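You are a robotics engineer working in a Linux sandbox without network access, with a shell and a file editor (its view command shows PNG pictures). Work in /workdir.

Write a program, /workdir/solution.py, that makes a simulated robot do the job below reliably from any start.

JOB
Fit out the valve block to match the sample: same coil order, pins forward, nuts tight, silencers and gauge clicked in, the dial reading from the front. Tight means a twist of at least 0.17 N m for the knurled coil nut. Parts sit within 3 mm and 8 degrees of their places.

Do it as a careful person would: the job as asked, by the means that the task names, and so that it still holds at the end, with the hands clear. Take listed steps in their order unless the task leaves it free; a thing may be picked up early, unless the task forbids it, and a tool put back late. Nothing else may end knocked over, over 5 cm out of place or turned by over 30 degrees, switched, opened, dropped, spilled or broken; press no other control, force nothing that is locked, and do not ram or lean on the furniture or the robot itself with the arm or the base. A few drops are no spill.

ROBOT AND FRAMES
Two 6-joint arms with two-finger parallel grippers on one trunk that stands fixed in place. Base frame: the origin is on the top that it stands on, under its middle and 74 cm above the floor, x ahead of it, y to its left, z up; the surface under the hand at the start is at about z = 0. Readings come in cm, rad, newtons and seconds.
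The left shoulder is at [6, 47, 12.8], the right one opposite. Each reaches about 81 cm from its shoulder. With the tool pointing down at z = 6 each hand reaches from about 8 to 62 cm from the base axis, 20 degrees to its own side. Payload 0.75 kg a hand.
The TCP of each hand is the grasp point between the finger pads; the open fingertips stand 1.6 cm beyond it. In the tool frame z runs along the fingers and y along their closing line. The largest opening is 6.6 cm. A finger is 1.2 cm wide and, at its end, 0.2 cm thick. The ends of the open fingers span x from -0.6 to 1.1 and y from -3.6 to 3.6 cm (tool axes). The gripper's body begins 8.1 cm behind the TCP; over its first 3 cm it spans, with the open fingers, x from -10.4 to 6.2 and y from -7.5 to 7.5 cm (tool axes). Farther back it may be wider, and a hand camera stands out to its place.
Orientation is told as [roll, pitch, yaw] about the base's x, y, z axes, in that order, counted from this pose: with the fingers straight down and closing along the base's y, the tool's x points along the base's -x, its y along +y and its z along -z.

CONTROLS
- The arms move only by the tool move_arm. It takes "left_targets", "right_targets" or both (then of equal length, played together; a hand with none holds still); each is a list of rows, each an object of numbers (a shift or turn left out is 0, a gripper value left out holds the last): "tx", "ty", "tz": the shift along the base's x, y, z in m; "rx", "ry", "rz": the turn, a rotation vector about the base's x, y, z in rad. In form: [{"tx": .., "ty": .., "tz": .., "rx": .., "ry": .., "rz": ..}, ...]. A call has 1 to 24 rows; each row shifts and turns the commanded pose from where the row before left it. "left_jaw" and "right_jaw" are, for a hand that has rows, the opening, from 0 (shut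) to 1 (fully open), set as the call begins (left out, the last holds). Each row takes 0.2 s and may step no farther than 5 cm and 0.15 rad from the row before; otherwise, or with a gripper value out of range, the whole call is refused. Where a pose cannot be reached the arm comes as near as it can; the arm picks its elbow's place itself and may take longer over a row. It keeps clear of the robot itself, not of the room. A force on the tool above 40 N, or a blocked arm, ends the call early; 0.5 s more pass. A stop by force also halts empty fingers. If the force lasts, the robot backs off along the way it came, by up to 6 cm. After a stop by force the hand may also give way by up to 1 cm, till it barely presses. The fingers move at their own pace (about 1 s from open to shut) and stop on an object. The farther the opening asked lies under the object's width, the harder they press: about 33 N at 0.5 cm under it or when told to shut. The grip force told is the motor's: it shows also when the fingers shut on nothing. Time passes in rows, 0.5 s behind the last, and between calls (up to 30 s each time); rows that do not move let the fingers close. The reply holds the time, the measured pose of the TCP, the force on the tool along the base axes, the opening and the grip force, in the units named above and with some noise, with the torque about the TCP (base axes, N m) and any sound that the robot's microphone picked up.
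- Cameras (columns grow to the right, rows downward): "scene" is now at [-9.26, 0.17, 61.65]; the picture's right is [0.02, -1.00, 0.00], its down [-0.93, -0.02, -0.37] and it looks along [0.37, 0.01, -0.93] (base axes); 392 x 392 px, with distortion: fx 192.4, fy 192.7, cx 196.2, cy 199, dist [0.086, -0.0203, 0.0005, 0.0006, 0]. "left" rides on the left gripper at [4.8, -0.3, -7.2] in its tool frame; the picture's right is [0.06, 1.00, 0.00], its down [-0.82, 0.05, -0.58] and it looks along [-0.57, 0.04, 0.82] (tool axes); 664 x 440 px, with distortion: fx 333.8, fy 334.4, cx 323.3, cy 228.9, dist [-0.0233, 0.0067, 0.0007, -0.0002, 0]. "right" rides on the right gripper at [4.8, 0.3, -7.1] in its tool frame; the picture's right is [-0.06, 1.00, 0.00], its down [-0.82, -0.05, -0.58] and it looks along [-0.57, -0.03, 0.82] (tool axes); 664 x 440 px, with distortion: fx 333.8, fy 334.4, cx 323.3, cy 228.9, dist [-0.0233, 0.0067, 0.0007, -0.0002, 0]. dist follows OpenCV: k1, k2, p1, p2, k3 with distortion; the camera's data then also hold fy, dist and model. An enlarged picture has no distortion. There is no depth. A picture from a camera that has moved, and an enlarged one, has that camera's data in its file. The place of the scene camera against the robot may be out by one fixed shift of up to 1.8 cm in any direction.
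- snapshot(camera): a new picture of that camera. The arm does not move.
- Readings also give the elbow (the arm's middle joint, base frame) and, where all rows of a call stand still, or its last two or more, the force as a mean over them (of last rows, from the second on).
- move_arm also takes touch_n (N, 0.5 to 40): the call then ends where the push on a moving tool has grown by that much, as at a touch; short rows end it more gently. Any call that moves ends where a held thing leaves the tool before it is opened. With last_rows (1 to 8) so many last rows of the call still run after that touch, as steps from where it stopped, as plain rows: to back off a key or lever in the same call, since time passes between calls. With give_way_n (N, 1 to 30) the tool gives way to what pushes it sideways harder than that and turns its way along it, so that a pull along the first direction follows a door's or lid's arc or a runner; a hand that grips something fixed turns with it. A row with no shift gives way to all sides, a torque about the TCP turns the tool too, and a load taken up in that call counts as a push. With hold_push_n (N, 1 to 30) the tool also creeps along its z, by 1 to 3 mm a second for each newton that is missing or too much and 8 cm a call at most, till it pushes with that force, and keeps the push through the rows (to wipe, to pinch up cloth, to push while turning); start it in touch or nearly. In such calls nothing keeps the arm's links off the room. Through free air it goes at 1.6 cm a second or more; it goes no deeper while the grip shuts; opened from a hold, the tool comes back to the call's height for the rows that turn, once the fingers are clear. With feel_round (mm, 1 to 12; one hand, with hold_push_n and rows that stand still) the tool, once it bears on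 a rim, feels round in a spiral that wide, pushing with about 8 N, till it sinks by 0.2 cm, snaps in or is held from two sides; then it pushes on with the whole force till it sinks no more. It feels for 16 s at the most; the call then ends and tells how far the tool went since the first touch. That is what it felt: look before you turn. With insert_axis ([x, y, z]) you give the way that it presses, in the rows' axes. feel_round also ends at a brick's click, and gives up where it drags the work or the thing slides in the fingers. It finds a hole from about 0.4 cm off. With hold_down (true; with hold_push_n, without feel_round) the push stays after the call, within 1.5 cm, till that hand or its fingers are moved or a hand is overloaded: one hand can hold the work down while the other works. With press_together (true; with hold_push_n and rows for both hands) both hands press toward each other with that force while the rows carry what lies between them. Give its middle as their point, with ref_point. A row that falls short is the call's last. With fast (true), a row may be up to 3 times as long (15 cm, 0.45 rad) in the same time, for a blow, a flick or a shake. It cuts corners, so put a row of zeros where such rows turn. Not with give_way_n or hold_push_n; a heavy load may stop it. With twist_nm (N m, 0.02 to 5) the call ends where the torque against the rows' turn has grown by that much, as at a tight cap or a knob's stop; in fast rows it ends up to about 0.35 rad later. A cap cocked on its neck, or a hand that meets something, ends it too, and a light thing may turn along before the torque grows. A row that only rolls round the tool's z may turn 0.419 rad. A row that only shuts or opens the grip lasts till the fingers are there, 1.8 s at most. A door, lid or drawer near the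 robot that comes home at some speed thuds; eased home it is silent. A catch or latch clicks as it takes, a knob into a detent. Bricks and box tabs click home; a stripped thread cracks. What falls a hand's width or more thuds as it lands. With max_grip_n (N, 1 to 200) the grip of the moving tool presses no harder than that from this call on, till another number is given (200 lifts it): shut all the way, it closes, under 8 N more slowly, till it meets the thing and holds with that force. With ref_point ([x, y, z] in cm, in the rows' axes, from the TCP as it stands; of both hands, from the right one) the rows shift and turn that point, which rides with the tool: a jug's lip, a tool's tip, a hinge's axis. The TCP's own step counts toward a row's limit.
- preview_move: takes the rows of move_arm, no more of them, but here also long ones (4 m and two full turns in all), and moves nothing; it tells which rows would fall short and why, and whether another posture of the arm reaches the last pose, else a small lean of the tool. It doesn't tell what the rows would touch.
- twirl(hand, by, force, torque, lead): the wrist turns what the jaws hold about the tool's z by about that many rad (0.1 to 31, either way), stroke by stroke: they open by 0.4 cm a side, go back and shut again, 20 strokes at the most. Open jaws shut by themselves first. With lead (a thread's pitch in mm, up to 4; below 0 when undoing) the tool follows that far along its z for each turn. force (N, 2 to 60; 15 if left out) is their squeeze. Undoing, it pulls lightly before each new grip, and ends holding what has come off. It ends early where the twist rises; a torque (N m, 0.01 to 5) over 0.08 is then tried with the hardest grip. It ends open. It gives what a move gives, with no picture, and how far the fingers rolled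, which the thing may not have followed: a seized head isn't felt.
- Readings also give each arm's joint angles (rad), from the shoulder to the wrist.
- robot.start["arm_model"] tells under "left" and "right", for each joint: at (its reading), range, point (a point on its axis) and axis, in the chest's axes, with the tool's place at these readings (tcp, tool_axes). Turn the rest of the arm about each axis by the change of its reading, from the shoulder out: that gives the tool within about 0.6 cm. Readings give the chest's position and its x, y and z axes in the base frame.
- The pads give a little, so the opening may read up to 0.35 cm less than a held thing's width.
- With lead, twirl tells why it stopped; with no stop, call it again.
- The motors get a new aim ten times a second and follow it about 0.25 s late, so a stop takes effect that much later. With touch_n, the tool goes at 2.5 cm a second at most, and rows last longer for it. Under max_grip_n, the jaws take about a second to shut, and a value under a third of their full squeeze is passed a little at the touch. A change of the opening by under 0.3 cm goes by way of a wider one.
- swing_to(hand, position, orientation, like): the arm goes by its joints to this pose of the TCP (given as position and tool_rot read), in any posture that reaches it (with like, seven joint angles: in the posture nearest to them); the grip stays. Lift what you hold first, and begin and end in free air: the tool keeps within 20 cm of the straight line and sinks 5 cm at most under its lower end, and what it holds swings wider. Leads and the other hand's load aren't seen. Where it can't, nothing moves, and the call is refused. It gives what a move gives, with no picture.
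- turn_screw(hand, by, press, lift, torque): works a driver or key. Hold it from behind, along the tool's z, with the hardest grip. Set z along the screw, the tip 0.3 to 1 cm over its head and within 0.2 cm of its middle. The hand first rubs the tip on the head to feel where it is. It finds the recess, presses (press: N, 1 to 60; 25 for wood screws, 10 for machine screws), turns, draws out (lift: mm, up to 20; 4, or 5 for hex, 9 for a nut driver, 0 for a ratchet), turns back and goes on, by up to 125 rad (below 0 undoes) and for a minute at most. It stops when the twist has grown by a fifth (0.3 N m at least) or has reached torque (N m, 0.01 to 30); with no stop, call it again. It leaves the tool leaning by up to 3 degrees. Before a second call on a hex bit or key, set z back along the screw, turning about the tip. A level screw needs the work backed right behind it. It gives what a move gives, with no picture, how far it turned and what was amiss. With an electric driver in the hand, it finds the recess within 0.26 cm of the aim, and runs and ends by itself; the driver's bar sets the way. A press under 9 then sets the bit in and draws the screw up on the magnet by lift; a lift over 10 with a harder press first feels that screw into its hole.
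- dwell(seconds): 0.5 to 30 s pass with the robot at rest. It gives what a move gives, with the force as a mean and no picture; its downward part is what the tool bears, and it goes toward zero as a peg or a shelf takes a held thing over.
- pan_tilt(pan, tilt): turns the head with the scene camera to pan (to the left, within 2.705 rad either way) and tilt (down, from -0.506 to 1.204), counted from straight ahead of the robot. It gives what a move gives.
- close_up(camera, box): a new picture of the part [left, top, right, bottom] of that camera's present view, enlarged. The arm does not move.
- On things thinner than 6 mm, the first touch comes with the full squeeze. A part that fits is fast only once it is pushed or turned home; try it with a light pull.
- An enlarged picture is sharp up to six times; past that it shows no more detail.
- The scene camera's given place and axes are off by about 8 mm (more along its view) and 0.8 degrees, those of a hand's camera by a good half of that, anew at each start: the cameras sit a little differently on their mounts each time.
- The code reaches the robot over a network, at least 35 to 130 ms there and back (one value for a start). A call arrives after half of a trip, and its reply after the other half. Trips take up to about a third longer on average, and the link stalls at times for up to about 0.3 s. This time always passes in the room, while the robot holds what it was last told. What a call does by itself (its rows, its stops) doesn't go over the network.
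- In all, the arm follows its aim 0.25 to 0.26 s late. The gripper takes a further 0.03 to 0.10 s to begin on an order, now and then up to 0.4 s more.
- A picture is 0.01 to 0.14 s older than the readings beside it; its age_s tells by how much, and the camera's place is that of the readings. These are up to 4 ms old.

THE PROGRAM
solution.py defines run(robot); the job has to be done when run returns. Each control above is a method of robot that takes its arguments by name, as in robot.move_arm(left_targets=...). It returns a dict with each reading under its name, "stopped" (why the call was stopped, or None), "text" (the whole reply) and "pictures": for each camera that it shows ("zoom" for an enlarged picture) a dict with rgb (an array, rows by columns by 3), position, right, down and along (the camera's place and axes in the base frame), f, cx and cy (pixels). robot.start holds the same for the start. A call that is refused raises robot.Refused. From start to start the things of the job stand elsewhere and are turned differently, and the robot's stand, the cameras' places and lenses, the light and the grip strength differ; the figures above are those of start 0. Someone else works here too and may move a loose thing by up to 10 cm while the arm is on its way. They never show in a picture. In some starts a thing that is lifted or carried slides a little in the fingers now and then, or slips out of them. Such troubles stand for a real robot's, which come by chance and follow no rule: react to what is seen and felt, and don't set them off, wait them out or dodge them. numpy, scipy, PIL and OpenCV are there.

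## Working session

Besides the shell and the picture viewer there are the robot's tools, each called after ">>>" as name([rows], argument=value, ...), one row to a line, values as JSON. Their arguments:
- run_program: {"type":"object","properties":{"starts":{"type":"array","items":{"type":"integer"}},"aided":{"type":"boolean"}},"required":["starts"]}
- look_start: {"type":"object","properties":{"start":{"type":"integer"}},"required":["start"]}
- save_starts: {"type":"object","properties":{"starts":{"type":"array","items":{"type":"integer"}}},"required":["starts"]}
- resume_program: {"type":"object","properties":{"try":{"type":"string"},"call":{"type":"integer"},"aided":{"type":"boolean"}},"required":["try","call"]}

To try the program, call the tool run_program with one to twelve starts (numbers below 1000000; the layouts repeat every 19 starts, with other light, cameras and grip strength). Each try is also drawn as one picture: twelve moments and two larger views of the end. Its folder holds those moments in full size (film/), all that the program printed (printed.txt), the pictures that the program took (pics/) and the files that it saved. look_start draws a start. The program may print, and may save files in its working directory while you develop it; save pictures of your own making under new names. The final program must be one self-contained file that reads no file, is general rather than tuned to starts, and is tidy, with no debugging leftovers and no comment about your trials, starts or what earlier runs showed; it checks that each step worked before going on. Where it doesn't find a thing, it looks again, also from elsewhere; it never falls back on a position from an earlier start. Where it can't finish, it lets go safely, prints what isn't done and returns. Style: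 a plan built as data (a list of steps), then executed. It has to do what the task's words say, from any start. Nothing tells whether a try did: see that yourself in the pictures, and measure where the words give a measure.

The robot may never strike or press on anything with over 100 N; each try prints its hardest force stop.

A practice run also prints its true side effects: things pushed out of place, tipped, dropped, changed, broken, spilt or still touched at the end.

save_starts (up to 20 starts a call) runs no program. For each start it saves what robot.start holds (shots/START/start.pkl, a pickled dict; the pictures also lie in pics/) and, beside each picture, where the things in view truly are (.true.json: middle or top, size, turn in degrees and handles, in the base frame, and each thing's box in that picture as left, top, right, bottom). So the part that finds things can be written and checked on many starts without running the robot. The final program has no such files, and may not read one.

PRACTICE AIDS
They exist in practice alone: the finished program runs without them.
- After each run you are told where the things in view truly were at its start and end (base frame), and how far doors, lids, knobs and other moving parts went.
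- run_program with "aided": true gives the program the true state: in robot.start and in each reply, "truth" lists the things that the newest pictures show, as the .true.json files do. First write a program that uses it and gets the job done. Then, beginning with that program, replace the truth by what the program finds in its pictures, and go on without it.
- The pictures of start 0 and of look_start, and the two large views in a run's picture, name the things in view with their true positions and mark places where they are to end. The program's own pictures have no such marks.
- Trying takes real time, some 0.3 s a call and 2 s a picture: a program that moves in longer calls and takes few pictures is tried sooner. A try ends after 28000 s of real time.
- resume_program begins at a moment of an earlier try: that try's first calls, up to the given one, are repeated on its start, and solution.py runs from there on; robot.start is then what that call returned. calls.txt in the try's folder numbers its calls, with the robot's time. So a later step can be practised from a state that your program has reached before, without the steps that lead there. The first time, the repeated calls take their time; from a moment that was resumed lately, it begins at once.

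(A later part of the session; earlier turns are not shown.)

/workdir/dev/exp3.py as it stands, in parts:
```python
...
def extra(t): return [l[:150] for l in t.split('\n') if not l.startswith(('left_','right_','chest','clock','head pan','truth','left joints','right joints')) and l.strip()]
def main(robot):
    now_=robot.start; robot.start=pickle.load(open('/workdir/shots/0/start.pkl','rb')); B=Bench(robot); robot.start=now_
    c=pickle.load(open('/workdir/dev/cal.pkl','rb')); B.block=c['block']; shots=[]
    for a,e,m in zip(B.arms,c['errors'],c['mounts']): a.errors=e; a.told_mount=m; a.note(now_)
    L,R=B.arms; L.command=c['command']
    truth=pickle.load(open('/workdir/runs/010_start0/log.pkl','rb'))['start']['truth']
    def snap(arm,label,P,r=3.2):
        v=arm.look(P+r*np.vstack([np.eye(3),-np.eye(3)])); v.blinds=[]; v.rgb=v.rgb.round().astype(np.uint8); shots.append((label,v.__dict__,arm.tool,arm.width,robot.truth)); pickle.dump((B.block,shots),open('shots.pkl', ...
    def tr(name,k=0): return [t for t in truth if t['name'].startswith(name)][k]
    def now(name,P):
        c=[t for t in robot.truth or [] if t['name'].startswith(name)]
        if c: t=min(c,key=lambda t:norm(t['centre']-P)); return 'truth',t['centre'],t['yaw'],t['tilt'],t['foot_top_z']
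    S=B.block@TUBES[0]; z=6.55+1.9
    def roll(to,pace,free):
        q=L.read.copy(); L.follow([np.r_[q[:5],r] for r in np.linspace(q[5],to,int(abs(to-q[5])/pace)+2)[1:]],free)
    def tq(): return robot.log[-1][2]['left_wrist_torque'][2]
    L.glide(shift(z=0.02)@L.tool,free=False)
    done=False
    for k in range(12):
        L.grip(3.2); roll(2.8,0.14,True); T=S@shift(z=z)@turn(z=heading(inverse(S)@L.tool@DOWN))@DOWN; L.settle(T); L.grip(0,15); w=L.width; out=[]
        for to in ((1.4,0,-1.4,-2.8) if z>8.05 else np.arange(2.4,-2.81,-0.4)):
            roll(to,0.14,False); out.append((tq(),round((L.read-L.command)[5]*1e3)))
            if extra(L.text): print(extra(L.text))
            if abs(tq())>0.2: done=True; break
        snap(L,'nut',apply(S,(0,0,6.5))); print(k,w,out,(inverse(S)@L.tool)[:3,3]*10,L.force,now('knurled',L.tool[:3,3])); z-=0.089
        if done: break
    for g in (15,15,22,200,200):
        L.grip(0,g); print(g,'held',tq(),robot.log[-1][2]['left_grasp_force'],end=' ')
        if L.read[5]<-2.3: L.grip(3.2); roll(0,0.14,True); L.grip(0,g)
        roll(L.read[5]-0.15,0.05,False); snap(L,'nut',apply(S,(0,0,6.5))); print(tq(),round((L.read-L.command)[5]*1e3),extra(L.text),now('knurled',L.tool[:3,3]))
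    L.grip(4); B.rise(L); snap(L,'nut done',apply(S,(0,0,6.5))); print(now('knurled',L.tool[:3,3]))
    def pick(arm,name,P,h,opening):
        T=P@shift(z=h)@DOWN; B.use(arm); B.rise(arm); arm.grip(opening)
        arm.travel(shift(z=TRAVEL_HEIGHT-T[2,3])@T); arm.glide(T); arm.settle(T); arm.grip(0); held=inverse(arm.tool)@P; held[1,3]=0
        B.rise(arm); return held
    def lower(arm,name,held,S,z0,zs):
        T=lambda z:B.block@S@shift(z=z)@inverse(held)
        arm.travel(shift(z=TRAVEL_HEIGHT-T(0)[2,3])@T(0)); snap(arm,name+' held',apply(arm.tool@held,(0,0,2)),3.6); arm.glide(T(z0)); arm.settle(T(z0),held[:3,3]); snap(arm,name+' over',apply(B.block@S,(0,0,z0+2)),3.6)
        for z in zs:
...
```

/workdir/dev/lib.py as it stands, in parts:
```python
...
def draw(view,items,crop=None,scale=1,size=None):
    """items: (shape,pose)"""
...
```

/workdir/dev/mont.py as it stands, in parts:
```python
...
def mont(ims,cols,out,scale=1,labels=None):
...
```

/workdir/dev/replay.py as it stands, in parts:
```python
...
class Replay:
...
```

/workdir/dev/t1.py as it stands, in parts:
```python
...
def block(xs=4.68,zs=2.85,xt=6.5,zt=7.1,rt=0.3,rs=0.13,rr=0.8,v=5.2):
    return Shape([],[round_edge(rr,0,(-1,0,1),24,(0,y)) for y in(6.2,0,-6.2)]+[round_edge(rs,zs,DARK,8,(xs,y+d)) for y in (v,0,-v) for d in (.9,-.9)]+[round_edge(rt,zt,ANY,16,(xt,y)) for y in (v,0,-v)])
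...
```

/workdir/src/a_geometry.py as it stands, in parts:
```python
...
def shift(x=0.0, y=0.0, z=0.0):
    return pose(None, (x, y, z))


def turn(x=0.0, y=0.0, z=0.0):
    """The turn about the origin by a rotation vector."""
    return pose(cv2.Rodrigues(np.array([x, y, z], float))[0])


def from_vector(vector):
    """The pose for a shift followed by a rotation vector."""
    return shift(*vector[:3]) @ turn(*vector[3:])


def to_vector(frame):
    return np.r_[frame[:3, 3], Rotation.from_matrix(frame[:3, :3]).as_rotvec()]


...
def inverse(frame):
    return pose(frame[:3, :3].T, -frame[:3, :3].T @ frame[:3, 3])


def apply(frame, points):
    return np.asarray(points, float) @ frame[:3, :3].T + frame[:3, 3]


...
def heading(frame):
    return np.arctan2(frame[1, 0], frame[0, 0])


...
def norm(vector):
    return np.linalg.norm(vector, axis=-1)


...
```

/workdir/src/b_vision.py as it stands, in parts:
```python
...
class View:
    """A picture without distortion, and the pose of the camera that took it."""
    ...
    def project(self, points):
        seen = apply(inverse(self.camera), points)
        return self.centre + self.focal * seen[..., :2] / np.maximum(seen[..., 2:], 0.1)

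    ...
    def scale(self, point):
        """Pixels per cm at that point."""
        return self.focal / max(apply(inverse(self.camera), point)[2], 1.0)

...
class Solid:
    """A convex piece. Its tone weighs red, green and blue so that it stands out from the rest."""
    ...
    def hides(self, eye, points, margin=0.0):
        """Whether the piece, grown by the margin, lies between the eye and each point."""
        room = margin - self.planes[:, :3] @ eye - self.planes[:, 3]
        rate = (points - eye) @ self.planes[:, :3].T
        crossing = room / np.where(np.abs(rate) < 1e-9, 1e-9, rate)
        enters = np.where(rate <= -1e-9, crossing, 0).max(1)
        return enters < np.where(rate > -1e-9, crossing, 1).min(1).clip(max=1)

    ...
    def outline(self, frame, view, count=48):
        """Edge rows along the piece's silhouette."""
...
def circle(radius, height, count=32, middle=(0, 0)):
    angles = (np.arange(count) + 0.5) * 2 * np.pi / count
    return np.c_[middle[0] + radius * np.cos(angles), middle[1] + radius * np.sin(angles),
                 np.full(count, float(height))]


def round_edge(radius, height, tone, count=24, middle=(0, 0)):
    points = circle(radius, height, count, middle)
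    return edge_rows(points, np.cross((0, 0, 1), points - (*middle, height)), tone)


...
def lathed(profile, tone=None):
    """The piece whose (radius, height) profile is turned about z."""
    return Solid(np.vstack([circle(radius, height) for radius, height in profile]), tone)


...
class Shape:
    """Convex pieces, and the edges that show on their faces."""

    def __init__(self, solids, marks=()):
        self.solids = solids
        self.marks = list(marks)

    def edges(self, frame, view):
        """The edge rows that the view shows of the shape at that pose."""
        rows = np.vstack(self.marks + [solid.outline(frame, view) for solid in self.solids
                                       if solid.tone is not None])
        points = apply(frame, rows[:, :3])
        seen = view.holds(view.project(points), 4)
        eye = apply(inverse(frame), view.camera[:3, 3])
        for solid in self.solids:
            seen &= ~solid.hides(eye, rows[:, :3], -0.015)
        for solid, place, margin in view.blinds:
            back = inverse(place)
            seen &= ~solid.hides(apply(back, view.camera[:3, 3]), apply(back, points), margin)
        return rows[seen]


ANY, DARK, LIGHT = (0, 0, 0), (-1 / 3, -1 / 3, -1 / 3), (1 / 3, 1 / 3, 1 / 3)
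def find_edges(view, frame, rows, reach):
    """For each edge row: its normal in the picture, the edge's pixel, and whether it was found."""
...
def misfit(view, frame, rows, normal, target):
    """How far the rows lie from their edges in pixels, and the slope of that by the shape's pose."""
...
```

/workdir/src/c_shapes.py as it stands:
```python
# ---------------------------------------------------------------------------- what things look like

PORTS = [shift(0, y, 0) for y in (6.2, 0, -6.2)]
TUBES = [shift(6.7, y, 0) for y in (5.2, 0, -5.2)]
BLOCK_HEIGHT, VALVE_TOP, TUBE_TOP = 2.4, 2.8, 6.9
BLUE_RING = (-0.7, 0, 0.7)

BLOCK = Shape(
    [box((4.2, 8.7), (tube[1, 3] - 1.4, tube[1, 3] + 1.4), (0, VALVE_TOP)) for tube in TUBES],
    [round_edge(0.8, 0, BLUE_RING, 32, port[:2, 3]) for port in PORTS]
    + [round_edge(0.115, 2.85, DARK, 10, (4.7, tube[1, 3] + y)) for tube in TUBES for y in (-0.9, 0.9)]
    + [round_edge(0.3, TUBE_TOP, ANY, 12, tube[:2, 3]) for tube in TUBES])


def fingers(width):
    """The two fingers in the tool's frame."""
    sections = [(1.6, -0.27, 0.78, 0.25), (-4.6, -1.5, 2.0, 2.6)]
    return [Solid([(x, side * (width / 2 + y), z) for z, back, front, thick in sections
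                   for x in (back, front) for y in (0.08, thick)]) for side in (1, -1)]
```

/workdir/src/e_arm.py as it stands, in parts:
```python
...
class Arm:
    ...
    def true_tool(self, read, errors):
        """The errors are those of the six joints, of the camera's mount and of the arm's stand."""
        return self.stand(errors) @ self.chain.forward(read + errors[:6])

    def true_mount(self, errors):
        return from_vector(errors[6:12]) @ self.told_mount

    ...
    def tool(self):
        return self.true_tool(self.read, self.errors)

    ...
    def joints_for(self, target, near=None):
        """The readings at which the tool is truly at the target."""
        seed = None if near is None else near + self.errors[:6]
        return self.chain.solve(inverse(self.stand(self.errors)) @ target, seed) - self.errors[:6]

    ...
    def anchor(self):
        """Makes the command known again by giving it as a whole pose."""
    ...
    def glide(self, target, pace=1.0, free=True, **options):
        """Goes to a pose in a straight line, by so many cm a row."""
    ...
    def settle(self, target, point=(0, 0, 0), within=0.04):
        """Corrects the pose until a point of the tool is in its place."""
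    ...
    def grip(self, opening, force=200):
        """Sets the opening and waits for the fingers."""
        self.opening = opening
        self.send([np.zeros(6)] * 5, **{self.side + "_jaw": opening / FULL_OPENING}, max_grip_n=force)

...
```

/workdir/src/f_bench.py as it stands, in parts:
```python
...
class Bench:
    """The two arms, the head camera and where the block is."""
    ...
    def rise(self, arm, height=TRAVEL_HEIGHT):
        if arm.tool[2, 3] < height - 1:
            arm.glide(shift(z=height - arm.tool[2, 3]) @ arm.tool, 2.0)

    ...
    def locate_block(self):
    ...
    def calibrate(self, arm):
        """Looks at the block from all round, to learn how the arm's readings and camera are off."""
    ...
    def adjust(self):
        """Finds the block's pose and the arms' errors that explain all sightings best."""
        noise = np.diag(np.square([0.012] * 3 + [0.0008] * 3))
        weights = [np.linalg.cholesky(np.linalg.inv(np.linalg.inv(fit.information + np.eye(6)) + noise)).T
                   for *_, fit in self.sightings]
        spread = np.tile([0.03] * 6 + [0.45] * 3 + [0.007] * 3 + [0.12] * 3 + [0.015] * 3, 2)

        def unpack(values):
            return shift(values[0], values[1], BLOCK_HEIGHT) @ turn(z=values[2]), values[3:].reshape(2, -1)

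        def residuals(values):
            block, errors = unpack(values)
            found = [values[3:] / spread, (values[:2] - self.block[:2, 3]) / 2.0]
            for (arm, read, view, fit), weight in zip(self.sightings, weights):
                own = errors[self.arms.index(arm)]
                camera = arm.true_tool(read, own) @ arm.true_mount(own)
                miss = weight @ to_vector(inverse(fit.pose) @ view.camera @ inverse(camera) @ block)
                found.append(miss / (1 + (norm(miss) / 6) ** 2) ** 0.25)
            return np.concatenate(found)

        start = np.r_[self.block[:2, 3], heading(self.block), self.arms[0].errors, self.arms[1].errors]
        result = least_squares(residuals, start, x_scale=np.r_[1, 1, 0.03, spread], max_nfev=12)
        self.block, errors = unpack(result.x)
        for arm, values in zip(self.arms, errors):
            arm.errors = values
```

>>> resume_program(try="010_start0", call=162, aided=true)

```text
start 0: the program ran to its end; ended at 480 s after 119 calls; force stops 0; side effects: vb nut1 is still touched; picture: runs/011_start0/film.png
truly, at the start (base frame, cm): green valve coil middle [16.2, 23.6, 2.3], turned -46.0 degrees; orange valve coil middle [19.1, 19.5, 2.3], turned -60.0 degrees; blue valve coil middle [13.1, 27.9, 2.3], turned -50.0 degrees; knurled coil nut middle [8.2, 24.4, 1.5], turned -54.0 degrees; knurled coil nut middle [11.2, 20.2, 1.5], turned -54.0 degrees; knurled coil nut middle [12.4, 15.7, 1.5], turned 4.0 degrees; silencer middle [26.7, -20.9, 3.2], turned -106.0 degrees; silencer middle [25.5, -25.2, 3.2], turned -106.0 degrees; pressure gauge middle [23.9, -31.0, 2.7], turned -106.0 degrees; kit board middle [24.6, -26.5, 1.1], turned -106.0 degrees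; kit board middle [13.7, 21.9, 0.4], turned -54.0 degrees; green parts bin middle [55.5, -33.0, 3.8], turned -88.0 degrees
truly, at the end (base frame, cm): green valve coil middle [27.9, 2.2, 6.7], turned -90.0 degrees; orange valve coil middle [19.1, 19.5, 2.3], turned -60.0 degrees; blue valve coil middle [13.1, 27.9, 2.3], turned -50.0 degrees; knurled coil nut middle [8.2, 24.4, 1.5], turned -54.0 degrees; knurled coil nut middle [28.5, 2.2, 8.9], turned -118.0 degrees; knurled coil nut middle [12.4, 15.7, 1.5], turned 4.0 degrees; silencer middle [26.7, -20.9, 3.2], turned -106.0 degrees; silencer middle [25.5, -25.2, 3.2], turned -106.0 degrees; pressure gauge middle [23.9, -31.0, 2.7], turned -106.0 degrees; kit board middle [13.7, 21.9, 0.4], turned -54.0 degrees; kit board middle [24.6, -26.5, 1.1], turned -106.0 degrees; green parts bin middle [55.5, -33.0, 3.8], turned -88.0 degrees
0 2.3 [(0.05, 8), (0.09, 9), (0.02, 1), (0.02, 3)] [-0.7  0.4 83.1] [-3.5  6.1 -0.1] ('truth', [28.5, 2.2, 9.5], -50.0, 0, [8.8, 10.2])
1 2.3 [(0.03, 4), (0.02, 2), (0.01, -1), (0.04, 6)] [ 0.   0.  83.8] [ 3.8 -6.1 -0.4] ('truth', [28.5, 2.2, 9.4], -3.0, 0, [8.7, 10.1])
2 2.3 [(0.07, 10), (0.02, 3), (0.04, -2), (0.01, 3)] [-0.3  0.7 81.2] [ 0.5 -2.8 -1.9] ('truth', [28.5, 2.2, 9.3], 32.0, 0, [8.6, 10.0])
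3 2.3 [(-0.02, 3), (0.01, 0), (0.0, 3), (0.05, 3)] [-0.   0.  80.3] [-2.2  3.8  1.8] ('truth', [28.5, 2.2, 9.2], 71.0, 0, [8.5, 9.9])
4 2.3 [(0.04, 2), (0.03, -6), (0.06, 5), (0.05, 2)] [ 0.   0.2 82. ] [ 2.2 -4.6 -1.3] ('truth', [28.5, 2.2, 9.1], 118.0, 0, [8.4, 9.8])
5 2.3 [(0.04, -1), (0.06, -1), (0.04, 3), (0.04, -2), (0.06, 0), (0.02, -2), (0.04, -3), (0.02, -4), (0.03, -2), (0.02, -7), (0.05, -10), (0.09, -6), (0.03, -5), (0.06, -2)] [ 0.  -0.2 77.8] [-4.6  9.8  0.7] ('truth', [28.5, 2.2, 9.0], 156.0, 0, [8.3, 9.7])
6 2.34 [(0.01, -1), (0.05, 0), (0.02, -2), (0.05, -2), (0.03, 0), (0.04, 2), (0.06, 4), (0.01, 0), (0.06, 0), (0.01, -8), (0.07, -8), (0.12, 2), (0.22, 16)] [ 1.4 -0.2 81.4] [ 2.5 -5.5 -9.2] ('truth', [28.5, 2.2, 8.9], -117.0, 0, [8.2, 9.6])
15 held 0.17 15.1 Traceback (most recent call last):
  File "/workdir/dev/harness.py", line 19, in run
    try: fn(L)
         ~~^^^
  File "solution.py", line 35, in main
    roll(L.read[5]-0.15,0.05,False); snap(L,'nut',apply(S,(0,0,6.5))); print(tq(),round((L.read-L.command)[5]*1e3),extra(L.text),now('knurled',L.tool[:3,3]))
                                                                             ~~^^
  File "solution.py", line 21, in tq
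    def tq(): return robot.log[-1][2]['left_wrist_torque'][2]
                     ~~~~~~~~~~~~~~~~^^^^^^^^^^^^^^^^^^^^^
KeyError: 'left_wrist_torque'
```

```bash
cd /workdir; tail -3 runs/011_start0/calls.txt; python3 - <<'E'
s=open('dev/exp3.py').read()
a=s.index("    L.glide(shift(z=0.02)"); b=s.index("    L.grip(4); B.rise(L)")
s=s[:a]+'''    L.command=None; L.grip(3.2); L.anchor(); roll(2.0,0.14,True); T=S@shift(z=7.85)@turn(z=heading(inverse(S)@L.tool@DOWN))@DOWN; L.settle(T)
    for g in (15,15,15,15,22,22,200,200,200,200,200,200):
        L.grip(0,g); print(g,'held',tq(),robot.log[-1][2]['left_grasp_force'],end=' ')
        roll(L.read[5]-0.2,0.07,False); print(tq(),round((L.read-L.command)[5]*1e3),round(L.read[5],2),extra(L.text),end=' '); snap(L,'nut',apply(S,(0,0,6.5))); print(now('knurled',L.tool[:3,3]))
'''+s[b:]
s=s.replace("; L.command=c['command']","")
open('solution.py','w').write(s)
E
```

```text
279 477.9 s move_arm
280 480.1 s move_arm
281 480.1 s close_up
```

>>> resume_program(try="011_start0", call=278, aided=true)

```text
start 0: the program ran to its end; ended at 613 s after 101 calls; force stops 0; side effects: none; picture: runs/012_start0/film.png
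truly, at the start (base frame, cm): green valve coil middle [16.2, 23.6, 2.3], turned -46.0 degrees; orange valve coil middle [19.1, 19.5, 2.3], turned -60.0 degrees; blue valve coil middle [13.1, 27.9, 2.3], turned -50.0 degrees; knurled coil nut middle [8.2, 24.4, 1.5], turned -54.0 degrees; knurled coil nut middle [11.2, 20.2, 1.5], turned -54.0 degrees; knurled coil nut middle [12.4, 15.7, 1.5], turned 4.0 degrees; silencer middle [26.7, -20.9, 3.2], turned -106.0 degrees; silencer middle [25.5, -25.2, 3.2], turned -106.0 degrees; pressure gauge middle [23.9, -31.0, 2.7], turned -106.0 degrees; kit board middle [24.6, -26.5, 1.1], turned -106.0 degrees; kit board middle [13.7, 21.9, 0.4], turned -54.0 degrees; green parts bin middle [55.5, -33.0, 3.8], turned -88.0 degrees
truly, at the end (base frame, cm): green valve coil middle [27.9, 2.2, 6.7], turned -90.0 degrees; orange valve coil middle [19.1, 19.5, 2.3], turned -60.0 degrees; blue valve coil middle [13.1, 27.9, 2.3], turned -50.0 degrees; knurled coil nut middle [8.2, 24.4, 1.5], turned -54.0 degrees; knurled coil nut middle [28.5, 2.2, 8.9], turned -127.0 degrees; knurled coil nut middle [12.4, 15.7, 1.5], turned 4.0 degrees; silencer middle [21.9, -9.2, 3.5], turned -103.0 degrees; silencer middle [25.6, -24.9, 3.2], turned -105.0 degrees; pressure gauge middle [22.8, -3.7, 3.7], turned -121.0 degrees; kit board middle [24.7, -26.2, 1.1], turned -105.0 degrees; kit board middle [13.7, 21.9, 0.4], turned -54.0 degrees
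15 held -0.02 12.6 0.13 23 1.82 [] ('truth', [28.5, 2.2, 8.9], -118.0, 0, [8.2, 9.6])
15 held 0.09 13.7 0.12 11 1.62 [] ('truth', [28.5, 2.2, 8.9], -118.0, 0, [8.2, 9.6])
15 held 0.04 13.9 0.23 23 1.44 [] ('truth', [28.5, 2.2, 8.9], -118.0, 0, [8.2, 9.6])
15 held 0.15 13.1 0.17 23 1.25 [] ('truth', [28.5, 2.2, 8.9], -118.0, 0, [8.2, 9.6])
22 held 0.14 19.2 0.11 16 1.06 [] ('truth', [28.5, 2.2, 8.9], -118.0, 0, [8.2, 9.6])
22 held 0.13 19.2 0.24 28 0.87 [] ('truth', [28.5, 2.2, 8.9], -118.0, 0, [8.2, 9.6])
200 held 0.16 32.1 0.4 49 0.71 [] ('truth', [28.5, 2.2, 8.9], -125.0, 0, [8.2, 9.6])
200 held 0.3 32.5 0.26 31 0.53 [] ('truth', [28.5, 2.2, 8.9], -125.0, 0, [8.2, 9.6])
200 held 0.2 33.0 0.13 14 0.33 [] ('truth', [28.5, 2.2, 8.9], -126.0, 0, [8.2, 9.6])
200 held 0.05 32.6 0.38 43 0.16 [] ('truth', [28.5, 2.2, 8.9], -126.0, 0, [8.2, 9.6])
200 held 0.29 32.5 0.26 29 -0.03 [] ('truth', [28.5, 2.2, 8.9], -127.0, 0, [8.2, 9.6])
200 held 0.16 32.6 0.14 11 -0.23 [] ('truth', [28.5, 2.2, 8.9], -127.0, 0, [8.2, 9.6])
('truth', [28.5, 2.2, 8.9], -127.0, 0, [8.2, 9.6])
  z -0.50 [0.5 1.2 0.2] [-0.4 -1.8 11.1] []
('truth', [21.6, -9.1, 4.8], -103.0, 1, [2.3, 7.3])
  pull -1.40 [ 8.9  0.3 -5.2] [3.  0.9 5.8] []
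  pull -1.00 [ 7.9 -0.7 -9.3] [2.8 1.  0.2] []
  pull -0.60 [ 8.3 -0.6 -5.9] [ 5.3  4.1 -5.9] []
('truth', [21.9, -9.2, 3.5], -103.0, 0, [1.0, 5.9])
  z -0.50 [0.4 2.4 0.6] [-0.6  0.2 10.5] []
('truth', [21.5, -2.8, 4.4], -90.0, 0, [2.4, 6.4])
  pull -1.40 [1.  4.4 0.5] [-0.6 -3.8 23.4] []
  pull -1.00 [1.2 4.3 0.6] [-0.2  0.  14.3] []
  pull -0.60 [1.  3.7 0.7] [-1.1 -4.7  5.7] []
('truth', [22.8, -3.7, 3.7], -121.0, 49, [0.7, 6.7])
```

```bash
cd /workdir; cat > dev/t6.py <<'E'
import sys,pickle; sys.path.insert(0,'dev')
from lib import *; from mont import mont
def load(f):
    B,S=pickle.load(open(f,'rb')); out=[]
    for l,d,T,w,tr in S:
        v=View.__new__(View); v.__dict__=dict(d); v.rgb=v.rgb.astype('f4'); v.blinds=[(s,T,0.06) for s in fingers(w)]; v.tool=T; v.label=l; v.width=w; out.append(v)
    return B,out
B,V=load('runs/010_start0/shots.pkl'); _,V2=load('runs/012_start0/shots.pkl')
if __name__=='__main__':
    g=lambda v:(255*(v.rgb[...,::-1]/255)**0.6).astype(np.uint8)
    print([(i,v.label) for i,v in enumerate(V2)][11:])
    ims=[g(V[i]) for i in (5,12,22,33)]+[g(V2[i]) for i in (13,17)]
    for im,v in zip(ims,[V[5],V[12],V[22],V[33],V2[13],V2[17]]):
        for s,T,m in v.blinds: cv2.polylines(im,[cv2.convexHull(np.int32(v.project(apply(T,s.corners))))],True,(0,255,255),1)
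    mont(ims,3,'v/a.png')
E
python3 dev/t6.py
```

```text
[(11, 'nut'), (12, 'nut done'), (13, 'silencer held'), (14, 'silencer over'), (15, 'silencer down'), (16, 'silencer placed'), (17, 'pressure held'), (18, 'pressure over'), (19, 'pressure down'), (20, 'pressure placed')]
```

View /workdir/v/a.png

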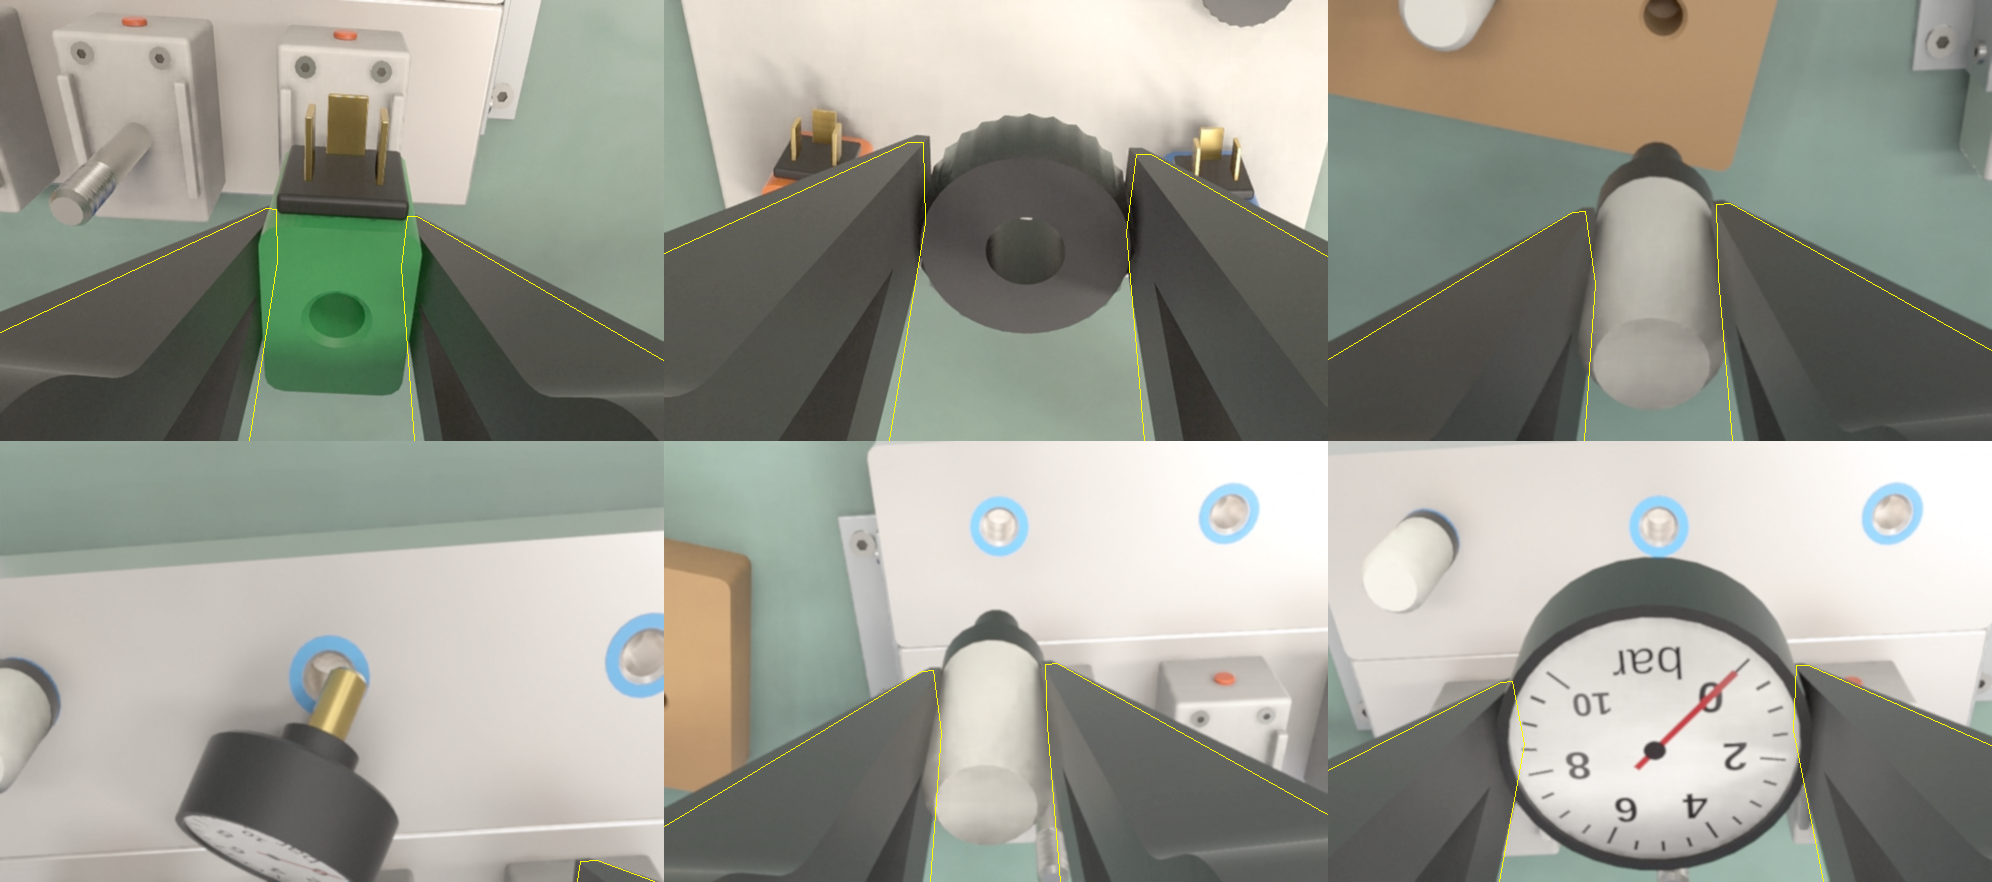

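```bash
cd /workdir; cat > dev/t7.py <<'E'
import sys; sys.path.insert(0,'dev')
from t6 import *
GREEN=(-0.6,1,-0.6)
def rounded(a,b,r,zs,tone):
    P=np.vstack([circle(r,z,16) for z in zs]); P[:,:2]+=np.sign(P[:,:2])*(a-r,b-r); return Solid(P,tone)
def coil(p):
    a,b,r,rb,rc,cx,cy,z0,z1=p
    return Shape([rounded(a,b,r,(0,3),GREEN),box((-cx,-1.5),(-cy,cy),(z0,z1),DARK),box((-2.7,-1.8),(-0.65,0.65),(0.8,2.0))],[round_edge(rb,rc,DARK,32)])
def nut(p):
    r,rb,h=p
    return Shape([lathed([(r,0),(r,h)],DARK)],[round_edge(rb,h,ANY,32),round_edge(r,h,ANY,32)])
def sil(p):
    rs,zs,rc,zc,rb,zb,rt,rs0=p
    return Shape([lathed([(rs0,0),(rs,0.1),(rs,zs)],DARK),lathed([(rc,zs),(rc,zc)],DARK),lathed([(rb,zc),(rb,zb),(rt,4.9)],LIGHT)],[round_edge(rt,4.9,ANY,24)])
def gauge(p):
    r,z0,rd,zd=p
    return Shape([lathed([(0.3,0),(0.3,1.5)]),lathed([(0.6,1.5),(0.6,z0)]),lathed([(r,z0),(r,4)],DARK)],[round_edge(rd,zd,LIGHT,48)])
def run(name,f,p,groups,out,yaw=1e-4):
    p=np.array(p,float); poses=[g[1] for g in groups]; sp=[.5,.5,.5,.004,.004,yaw]
    for it in range(5):
        poses=[Fit(f(p),[V[i] for i in g[0]],T,sp,0.4 if it==0 else 0.1).pose for g,T in zip(groups,poses)]
        # linearise
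        A=[];b=[]
        for k,(g,T) in enumerate(zip(groups,poses)):
            for i in g[0]:
                v=V[i]
                def allrows(q):
                    s=f(q); return np.vstack(s.marks+[x.outline(T,v) for x in s.solids if x.tone is not None])
                r0=allrows(p); vis=f(p).edges(T,v); keep=np.array([(norm(vis[:,:3]-r[:3])<1e-9).any() for r in r0])
                n,t,good=find_edges(v,T,r0,max(3,0.07*v.scale(T[:3,3]))); m,sl=misfit(v,T,r0,n,t); w=keep*good/(1+(m/2)**2)
                D=np.array([(misfit(v,T,allrows(p+1e-4*e),n,t)[0]-m)/1e-4 for e in np.eye(len(p))]).T; w=w*(np.abs(D).max(1)<400)
                J=np.zeros((len(m),6*len(groups))); J[:,6*k:6*k+6]=sl
                A.append(w[:,None]*np.c_[D,J]); b.append(w*m)
        A=np.vstack(A+[np.diag(np.r_[np.ones(len(p))/0.1,np.tile(1/np.array(sp),len(groups))])]); b=np.r_[np.concatenate(b),np.zeros(A.shape[1])]
        d=np.linalg.lstsq(A,-b,rcond=None)[0]; p+=d[:len(p)]; poses=[T@from_vector(d[len(p)+6*k:][:6]) for k,T in enumerate(poses)]
    print(name,p)
    for g,T in zip(groups,poses):
        F=Fit(f(p),[V[i] for i in g[0]],T,sp,0.1); print('  ',g[0],to_vector(F.pose),round(F.support,2),'in tool',to_vector(inverse(V[g[0][-1]].tool@DOWN)@F.pose))
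        out+=[draw(V[i],[(f(p),F.pose)],(apply(F.pose,(0,0,2 if name!='nut' else 0.7)),2.6 if name!='nut' else 1.7),size=330) for i in (g[0][0],g[0][-1])[:len(g[0])]]
H=lambda i,h:V[i].tool@DOWN@shift(z=-h)
o=[]
run('coil',coil,[1.5,1.1,.3,.42,2.95,1.8,.85,.6,2.4],[([0,1,2],H(2,2.4)),([4],H(4,2.4)),([7],B@TUBES[0]@shift(z=2.8))],o,0.1)
run('nut',nut,[1.18,.42,1.4],[([8,9,10],H(10,1.9)),([12],H(12,1.9))],o)
run('sil',sil,[.33,1.5,.78,2.3,.78,4.7,.62,.27],[([18,19,20],H(20,3.8)),([22],H(22,3.8)),([25],B@PORTS[2]@shift(z=-1.4))],o)
run('gauge',gauge,[2,2.2,1.83,4],[([26,27,28],H(28,4)),([30],H(30,4))],o)
mont(o,6,'v/a.png')
E
python3 dev/t7.py
```

```text
coil [1.402 1.098 0.189 0.42  2.95  1.772 0.892 0.383 2.375]
   [0, 1, 2] [16.862 23.834  0.659  0.013  0.028  0.752] 0.49 in tool [-0.003 -0.287 -2.469  0.024  0.02  -0.02 ]
   [4] [16.528 24.083 12.312  0.013 -0.002  0.785] 0.84 in tool [-0.042  0.032 -2.215  0.011 -0.003  0.018]
   [7] [28.454  1.776  5.063 -0.     0.012 -0.004] 0.93 in tool [-0.208  0.068 -9.586  0.011  0.014 -0.001]
nut [1.164 0.439 1.349]
   [8, 9, 10] [11.381 19.97   0.756  0.001  0.03   0.596] 0.66 in tool [ 0.019 -0.35  -1.908  0.007  0.033 -0.   ]
   [12] [11.188 20.316 12.486 -0.002  0.018  0.599] 0.69 in tool [ 0.018 -0.001 -2.052  0.007  0.019  0.   ]
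sil [0.394 1.477 0.811 2.043 0.781 4.59  0.61  0.27 ]
   [18, 19, 20] [ 26.397 -21.221   0.357  -0.001   0.012   0.003] 0.59 in tool [-0.258 -0.3   -4.111 -0.003  0.012 -0.   ]
   [22] [ 26.348 -21.008  10.373   0.005   0.029   0.   ] 0.82 in tool [-0.262  0.008 -4.14   0.004  0.028 -0.   ]
   [25] [21.728 -9.521  0.536  0.002  0.019 -0.01 ] 0.73 in tool [  0.265   0.135 -14.063   0.007   0.018   0.002]
gauge [1.988 2.389 1.829 3.954]
   [26, 27, 28] [ 23.399 -31.025   0.516   0.006   0.029  -0.28 ] 0.88 in tool [-0.45  -0.105 -4.2    0.002  0.028 -0.   ]
   [30] [ 23.425 -30.966  10.246  -0.003   0.016  -0.288] 0.82 in tool [-0.387 -0.007 -4.225 -0.002  0.015 -0.   ]
```

View /workdir/v/a.png

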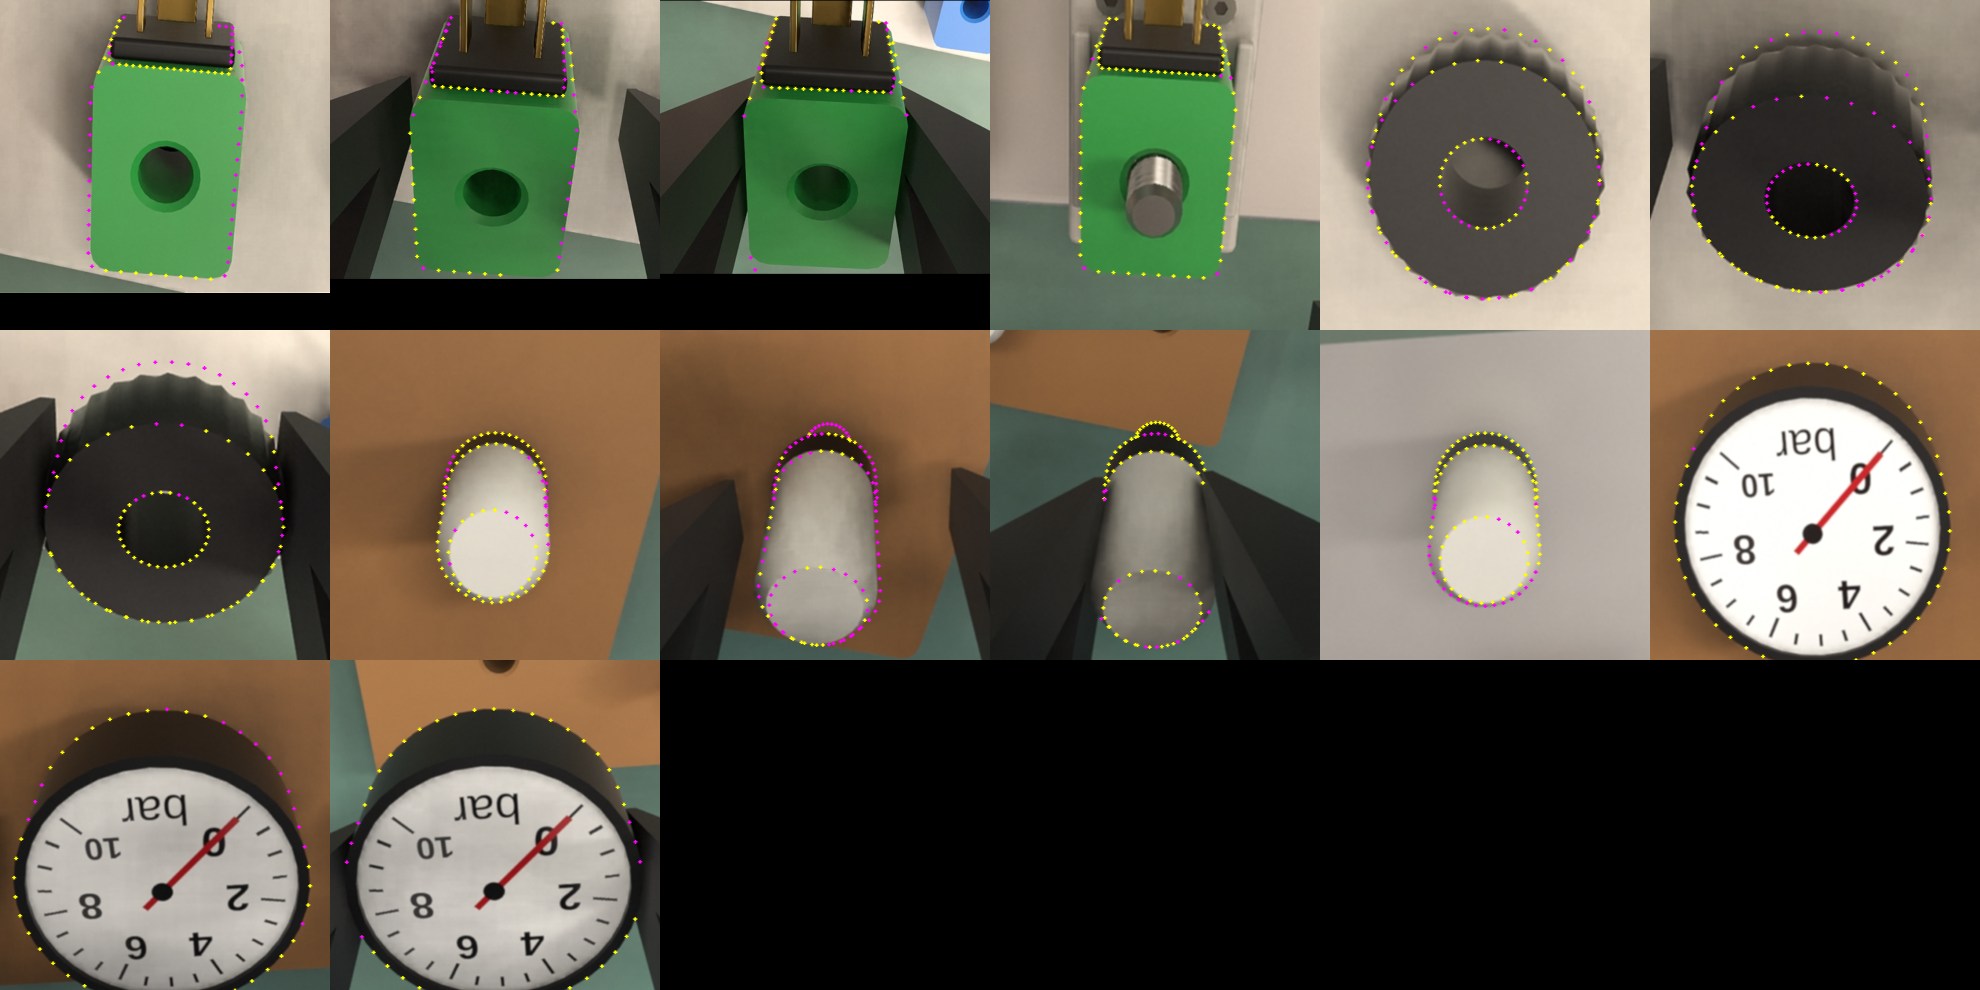

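```bash
cd /workdir; cat > dev/t8.py <<'E'
import sys; sys.path.insert(0,'dev')
from lib import *; from replay import *
import lib
lib.BLOCK_HEIGHT=2.2
R=Replay('runs/010_start0'); B=Bench(R); B.locate_block()
for a in B.arms: B.calibrate(a)
S=B.sightings
# joint bundle: structure + kinematics, on edge residuals
def blockrows(m):
    xs,zs,ds,v,xt,zt,rt,rr,rs=m
    return np.vstack([round_edge(rr,0,BLUE_RING,32,(0,y)) for y in (6.2,0,-6.2)]+[round_edge(rs,zs,DARK,10,(xs,y+d)) for y in (v,0,-v) for d in (-ds,ds)]+[round_edge(rt,zt,ANY,12,(xt,y)) for y in (v,0,-v)])
m0=np.array([4.7,2.85,.9,5.2,6.7,6.9,.3,.8,.115]); r0=blockrows(m0); O=[]
for a,q,v,f in S:
    vis=BLOCK.edges(f.pose,v); keep=np.array([(norm(vis[:,:3]-r[:3])<1e-6).any() for r in r0]); n,t,g=find_edges(v,f.pose,r0,2.5); O.append((n,t,keep&g))
def test(name,tilt,free,sag=1e-6):
    sp=np.r_[[0.03]*6,[0.45]*3,[0.007]*3,[.12]*3,[tilt]*3]; N=len(S)
    def res(x):
        blk=shift(x[0],x[1],2.2)@turn(z=x[2]); m=x[3:12]; E=x[12:48].reshape(2,18); D=x[48:].reshape(N,6); rows=blockrows(m); o=[(E/sp).ravel(),(D/free).ravel()]
        for (a,q,v,f),(n,t,k),d in zip(S,O,D):
            e=E[B.arms.index(a)]; C=a.true_tool(q,e)@from_vector(d)@a.true_mount(e)
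            r=misfit(v,v.camera@inverse(C)@blk,rows,n,t)[0][k]/0.5; o.append(r/(1+r*r/4)**.25)
        return np.concatenate(o)
    x=np.r_[B.block[:2,3],heading(B.block),m0,B.arms[0].errors,B.arms[1].errors,np.zeros(6*N)]
    r=least_squares(res,x,x_scale='jac',max_nfev=12); sd=np.sqrt(np.diag(np.linalg.inv(r.jac.T@r.jac)))
    print(name,round(2*r.cost),r.x[:12],'\n sd',sd[3:12],'\n',r.x[12:48].reshape(2,18))
test('no tilt',1e-5,np.array([.012]*3+[.0008]*3)); test('tilt',0.015,np.array([.012]*3+[.0008]*3))
E
python3 dev/t8.py
```

```text
no tilt 953 [21.799 -3.268 -0.008  4.657  2.875  0.9    5.197  6.611  6.987  0.301  0.793  0.093] 
 sd [0.002 0.004 0.001 0.001 0.005 0.005 0.001 0.    0.001] 
 [[ 0.006  0.003 -0.004  0.012 -0.02  -0.04   0.119  0.119  0.199 -0.001 -0.006  0.002 -0.001 -0.016 -0.082 -0.     0.    -0.   ]
 [-0.006  0.     0.013 -0.014  0.01   0.042  0.572  0.036 -0.598 -0.    -0.006  0.002  0.002  0.016  0.027 -0.    -0.    -0.   ]]
tilt 937 [21.824 -3.323 -0.011  4.668  2.857  0.9    5.197  6.638  6.962  0.301  0.793  0.093] 
 sd [0.006 0.01  0.001 0.001 0.015 0.014 0.001 0.    0.001] 
 [[ 0.006 -0.004 -0.003  0.01  -0.019 -0.042  0.117  0.125  0.205 -0.001 -0.006  0.002 -0.001 -0.03  -0.048  0.005  0.008 -0.001]
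 [-0.007  0.006  0.012 -0.013  0.01   0.043  0.574  0.04  -0.619 -0.    -0.006  0.002  0.002  0.029  0.046  0.004 -0.    -0.002]]
```

```bash
cd /workdir; python3 - <<'E'
p='src/c_shapes.py'; s=open(p).read()
s=s.replace("shift(6.7, y, 0)","shift(6.6, y, 0)").replace("2.8, 6.9","2.8, 7.0").replace("round_edge(0.115, 2.85, DARK, 10, (4.7,","round_edge(0.095, 2.88, DARK, 10, (4.65,").replace("round_edge(0.8, 0, BLUE","round_edge(0.795, 0, BLUE")
open(p,'w').write(s)
p='src/f_bench.py'; s=open(p).read(); s=s.replace("[0.12] * 3 + [0.015] * 3","[0.12] * 3 + [0.003] * 3"); open(p,'w').write(s)
p='src/b_vision.py'; s=open(p).read()
s=s.replace("""        for solid in self.solids:
            seen &= ~solid.hides(eye, rows[:, :3], -0.015)
""","""        raised = rows[:, :3].copy()
        raised[:sum(map(len, self.marks)), 2] += 0.12
        for solid in self.solids:
            seen &= ~solid.hides(eye, raised, -0.015)
""").replace('"""Convex pieces, and the edges that show on their faces."""','"""Convex pieces, and the edges that show on their upper faces or just below them."""')
open(p,'w').write(s)
s=open('dev/t6.py').read()
s=s.replace("def load(f):","""from replay import *
if not os.path.exists('dev/cal2.pkl'):
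    BB=Bench(Replay('runs/010_start0')); BB.locate_block()
    for a in BB.arms: BB.calibrate(a)
    pickle.dump((BB.block,[a.errors for a in BB.arms]),open('dev/cal2.pkl','wb')); print(to_vector(BB.block),[a.errors for a in BB.arms])
BB=Bench(Replay('runs/010_start0')); OLD=pickle.load(open('dev/cal.pkl','rb')); NB,NE=pickle.load(open('dev/cal2.pkl','rb'))
def load(f):""").replace("        v=View.__new__(View); v.__dict__=dict(d);","""        k=int(l[:3] in('sil','pre')); a=BB.arms[k]; a.errors=OLD['errors'][k]; a.read=a.joints_for(T); a.errors=NE[k]; T=a.tool
        v=View.__new__(View); v.__dict__=dict(d); v.camera=T@a.mount;""").replace("return B,out","return NB,out")
open('dev/t6.py','w').write(s)
s=open('dev/t7.py').read()
s=s.replace("r,rb,h=p\n    return Shape([lathed([(r,0),(r,h)],DARK)]","r,rb,z0=p; h=1.4\n    return Shape([lathed([(0.8,0),(r,z0),(r,h)],DARK)]").replace("[1.18,.42,1.4]","[1.17,.43,0.25]").replace("[1.5,1.1,.3,.42,2.95,1.8,.85,.6,2.4]","[1.45,1.1,.25,.42,2.9,1.8,.88,.5,2.4]").replace("(-cx,-1.5)","(-cx,-a)")
s=s.replace("sp=[.5,.5,.5,.004,.004,yaw]","sp=[.5,.5,.5,.001,.001,yaw]; poses=[shift(*T[:3,3])@turn(z=heading(T)) for T in poses]").replace("[.33,1.5,.78,2.3,.78,4.7,.62,.27]","[.33,1.5,.8,2.05,.78,4.6,.62,.27]").replace("[2,2.2,1.83,4]","[2,2.4,1.83,4]")
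open('dev/t7.py','w').write(s)
E
python3 dev/t7.py
```

```text
Traceback (most recent call last):
  File "/workdir/dev/t7.py", line 2, in <module>
    from t6 import *
  File "/workdir/dev/t6.py", line 6, in <module>
    for a in BB.arms: BB.calibrate(a)
                      ~~~~~~~~~~~~^^^
  File "<string>", line 628, in calibrate
  File "<string>", line 509, in can_visit
  File "/workdir/dev/replay.py", line 16, in call
    if s.k>=len(s.log) or s.log[s.k][0]!=name: raise Diverged(s.k,name)
                                               ^^^^^^^^^^^^^^^^^^^^^^^^
replay.Diverged: (40, 'preview_move')
```

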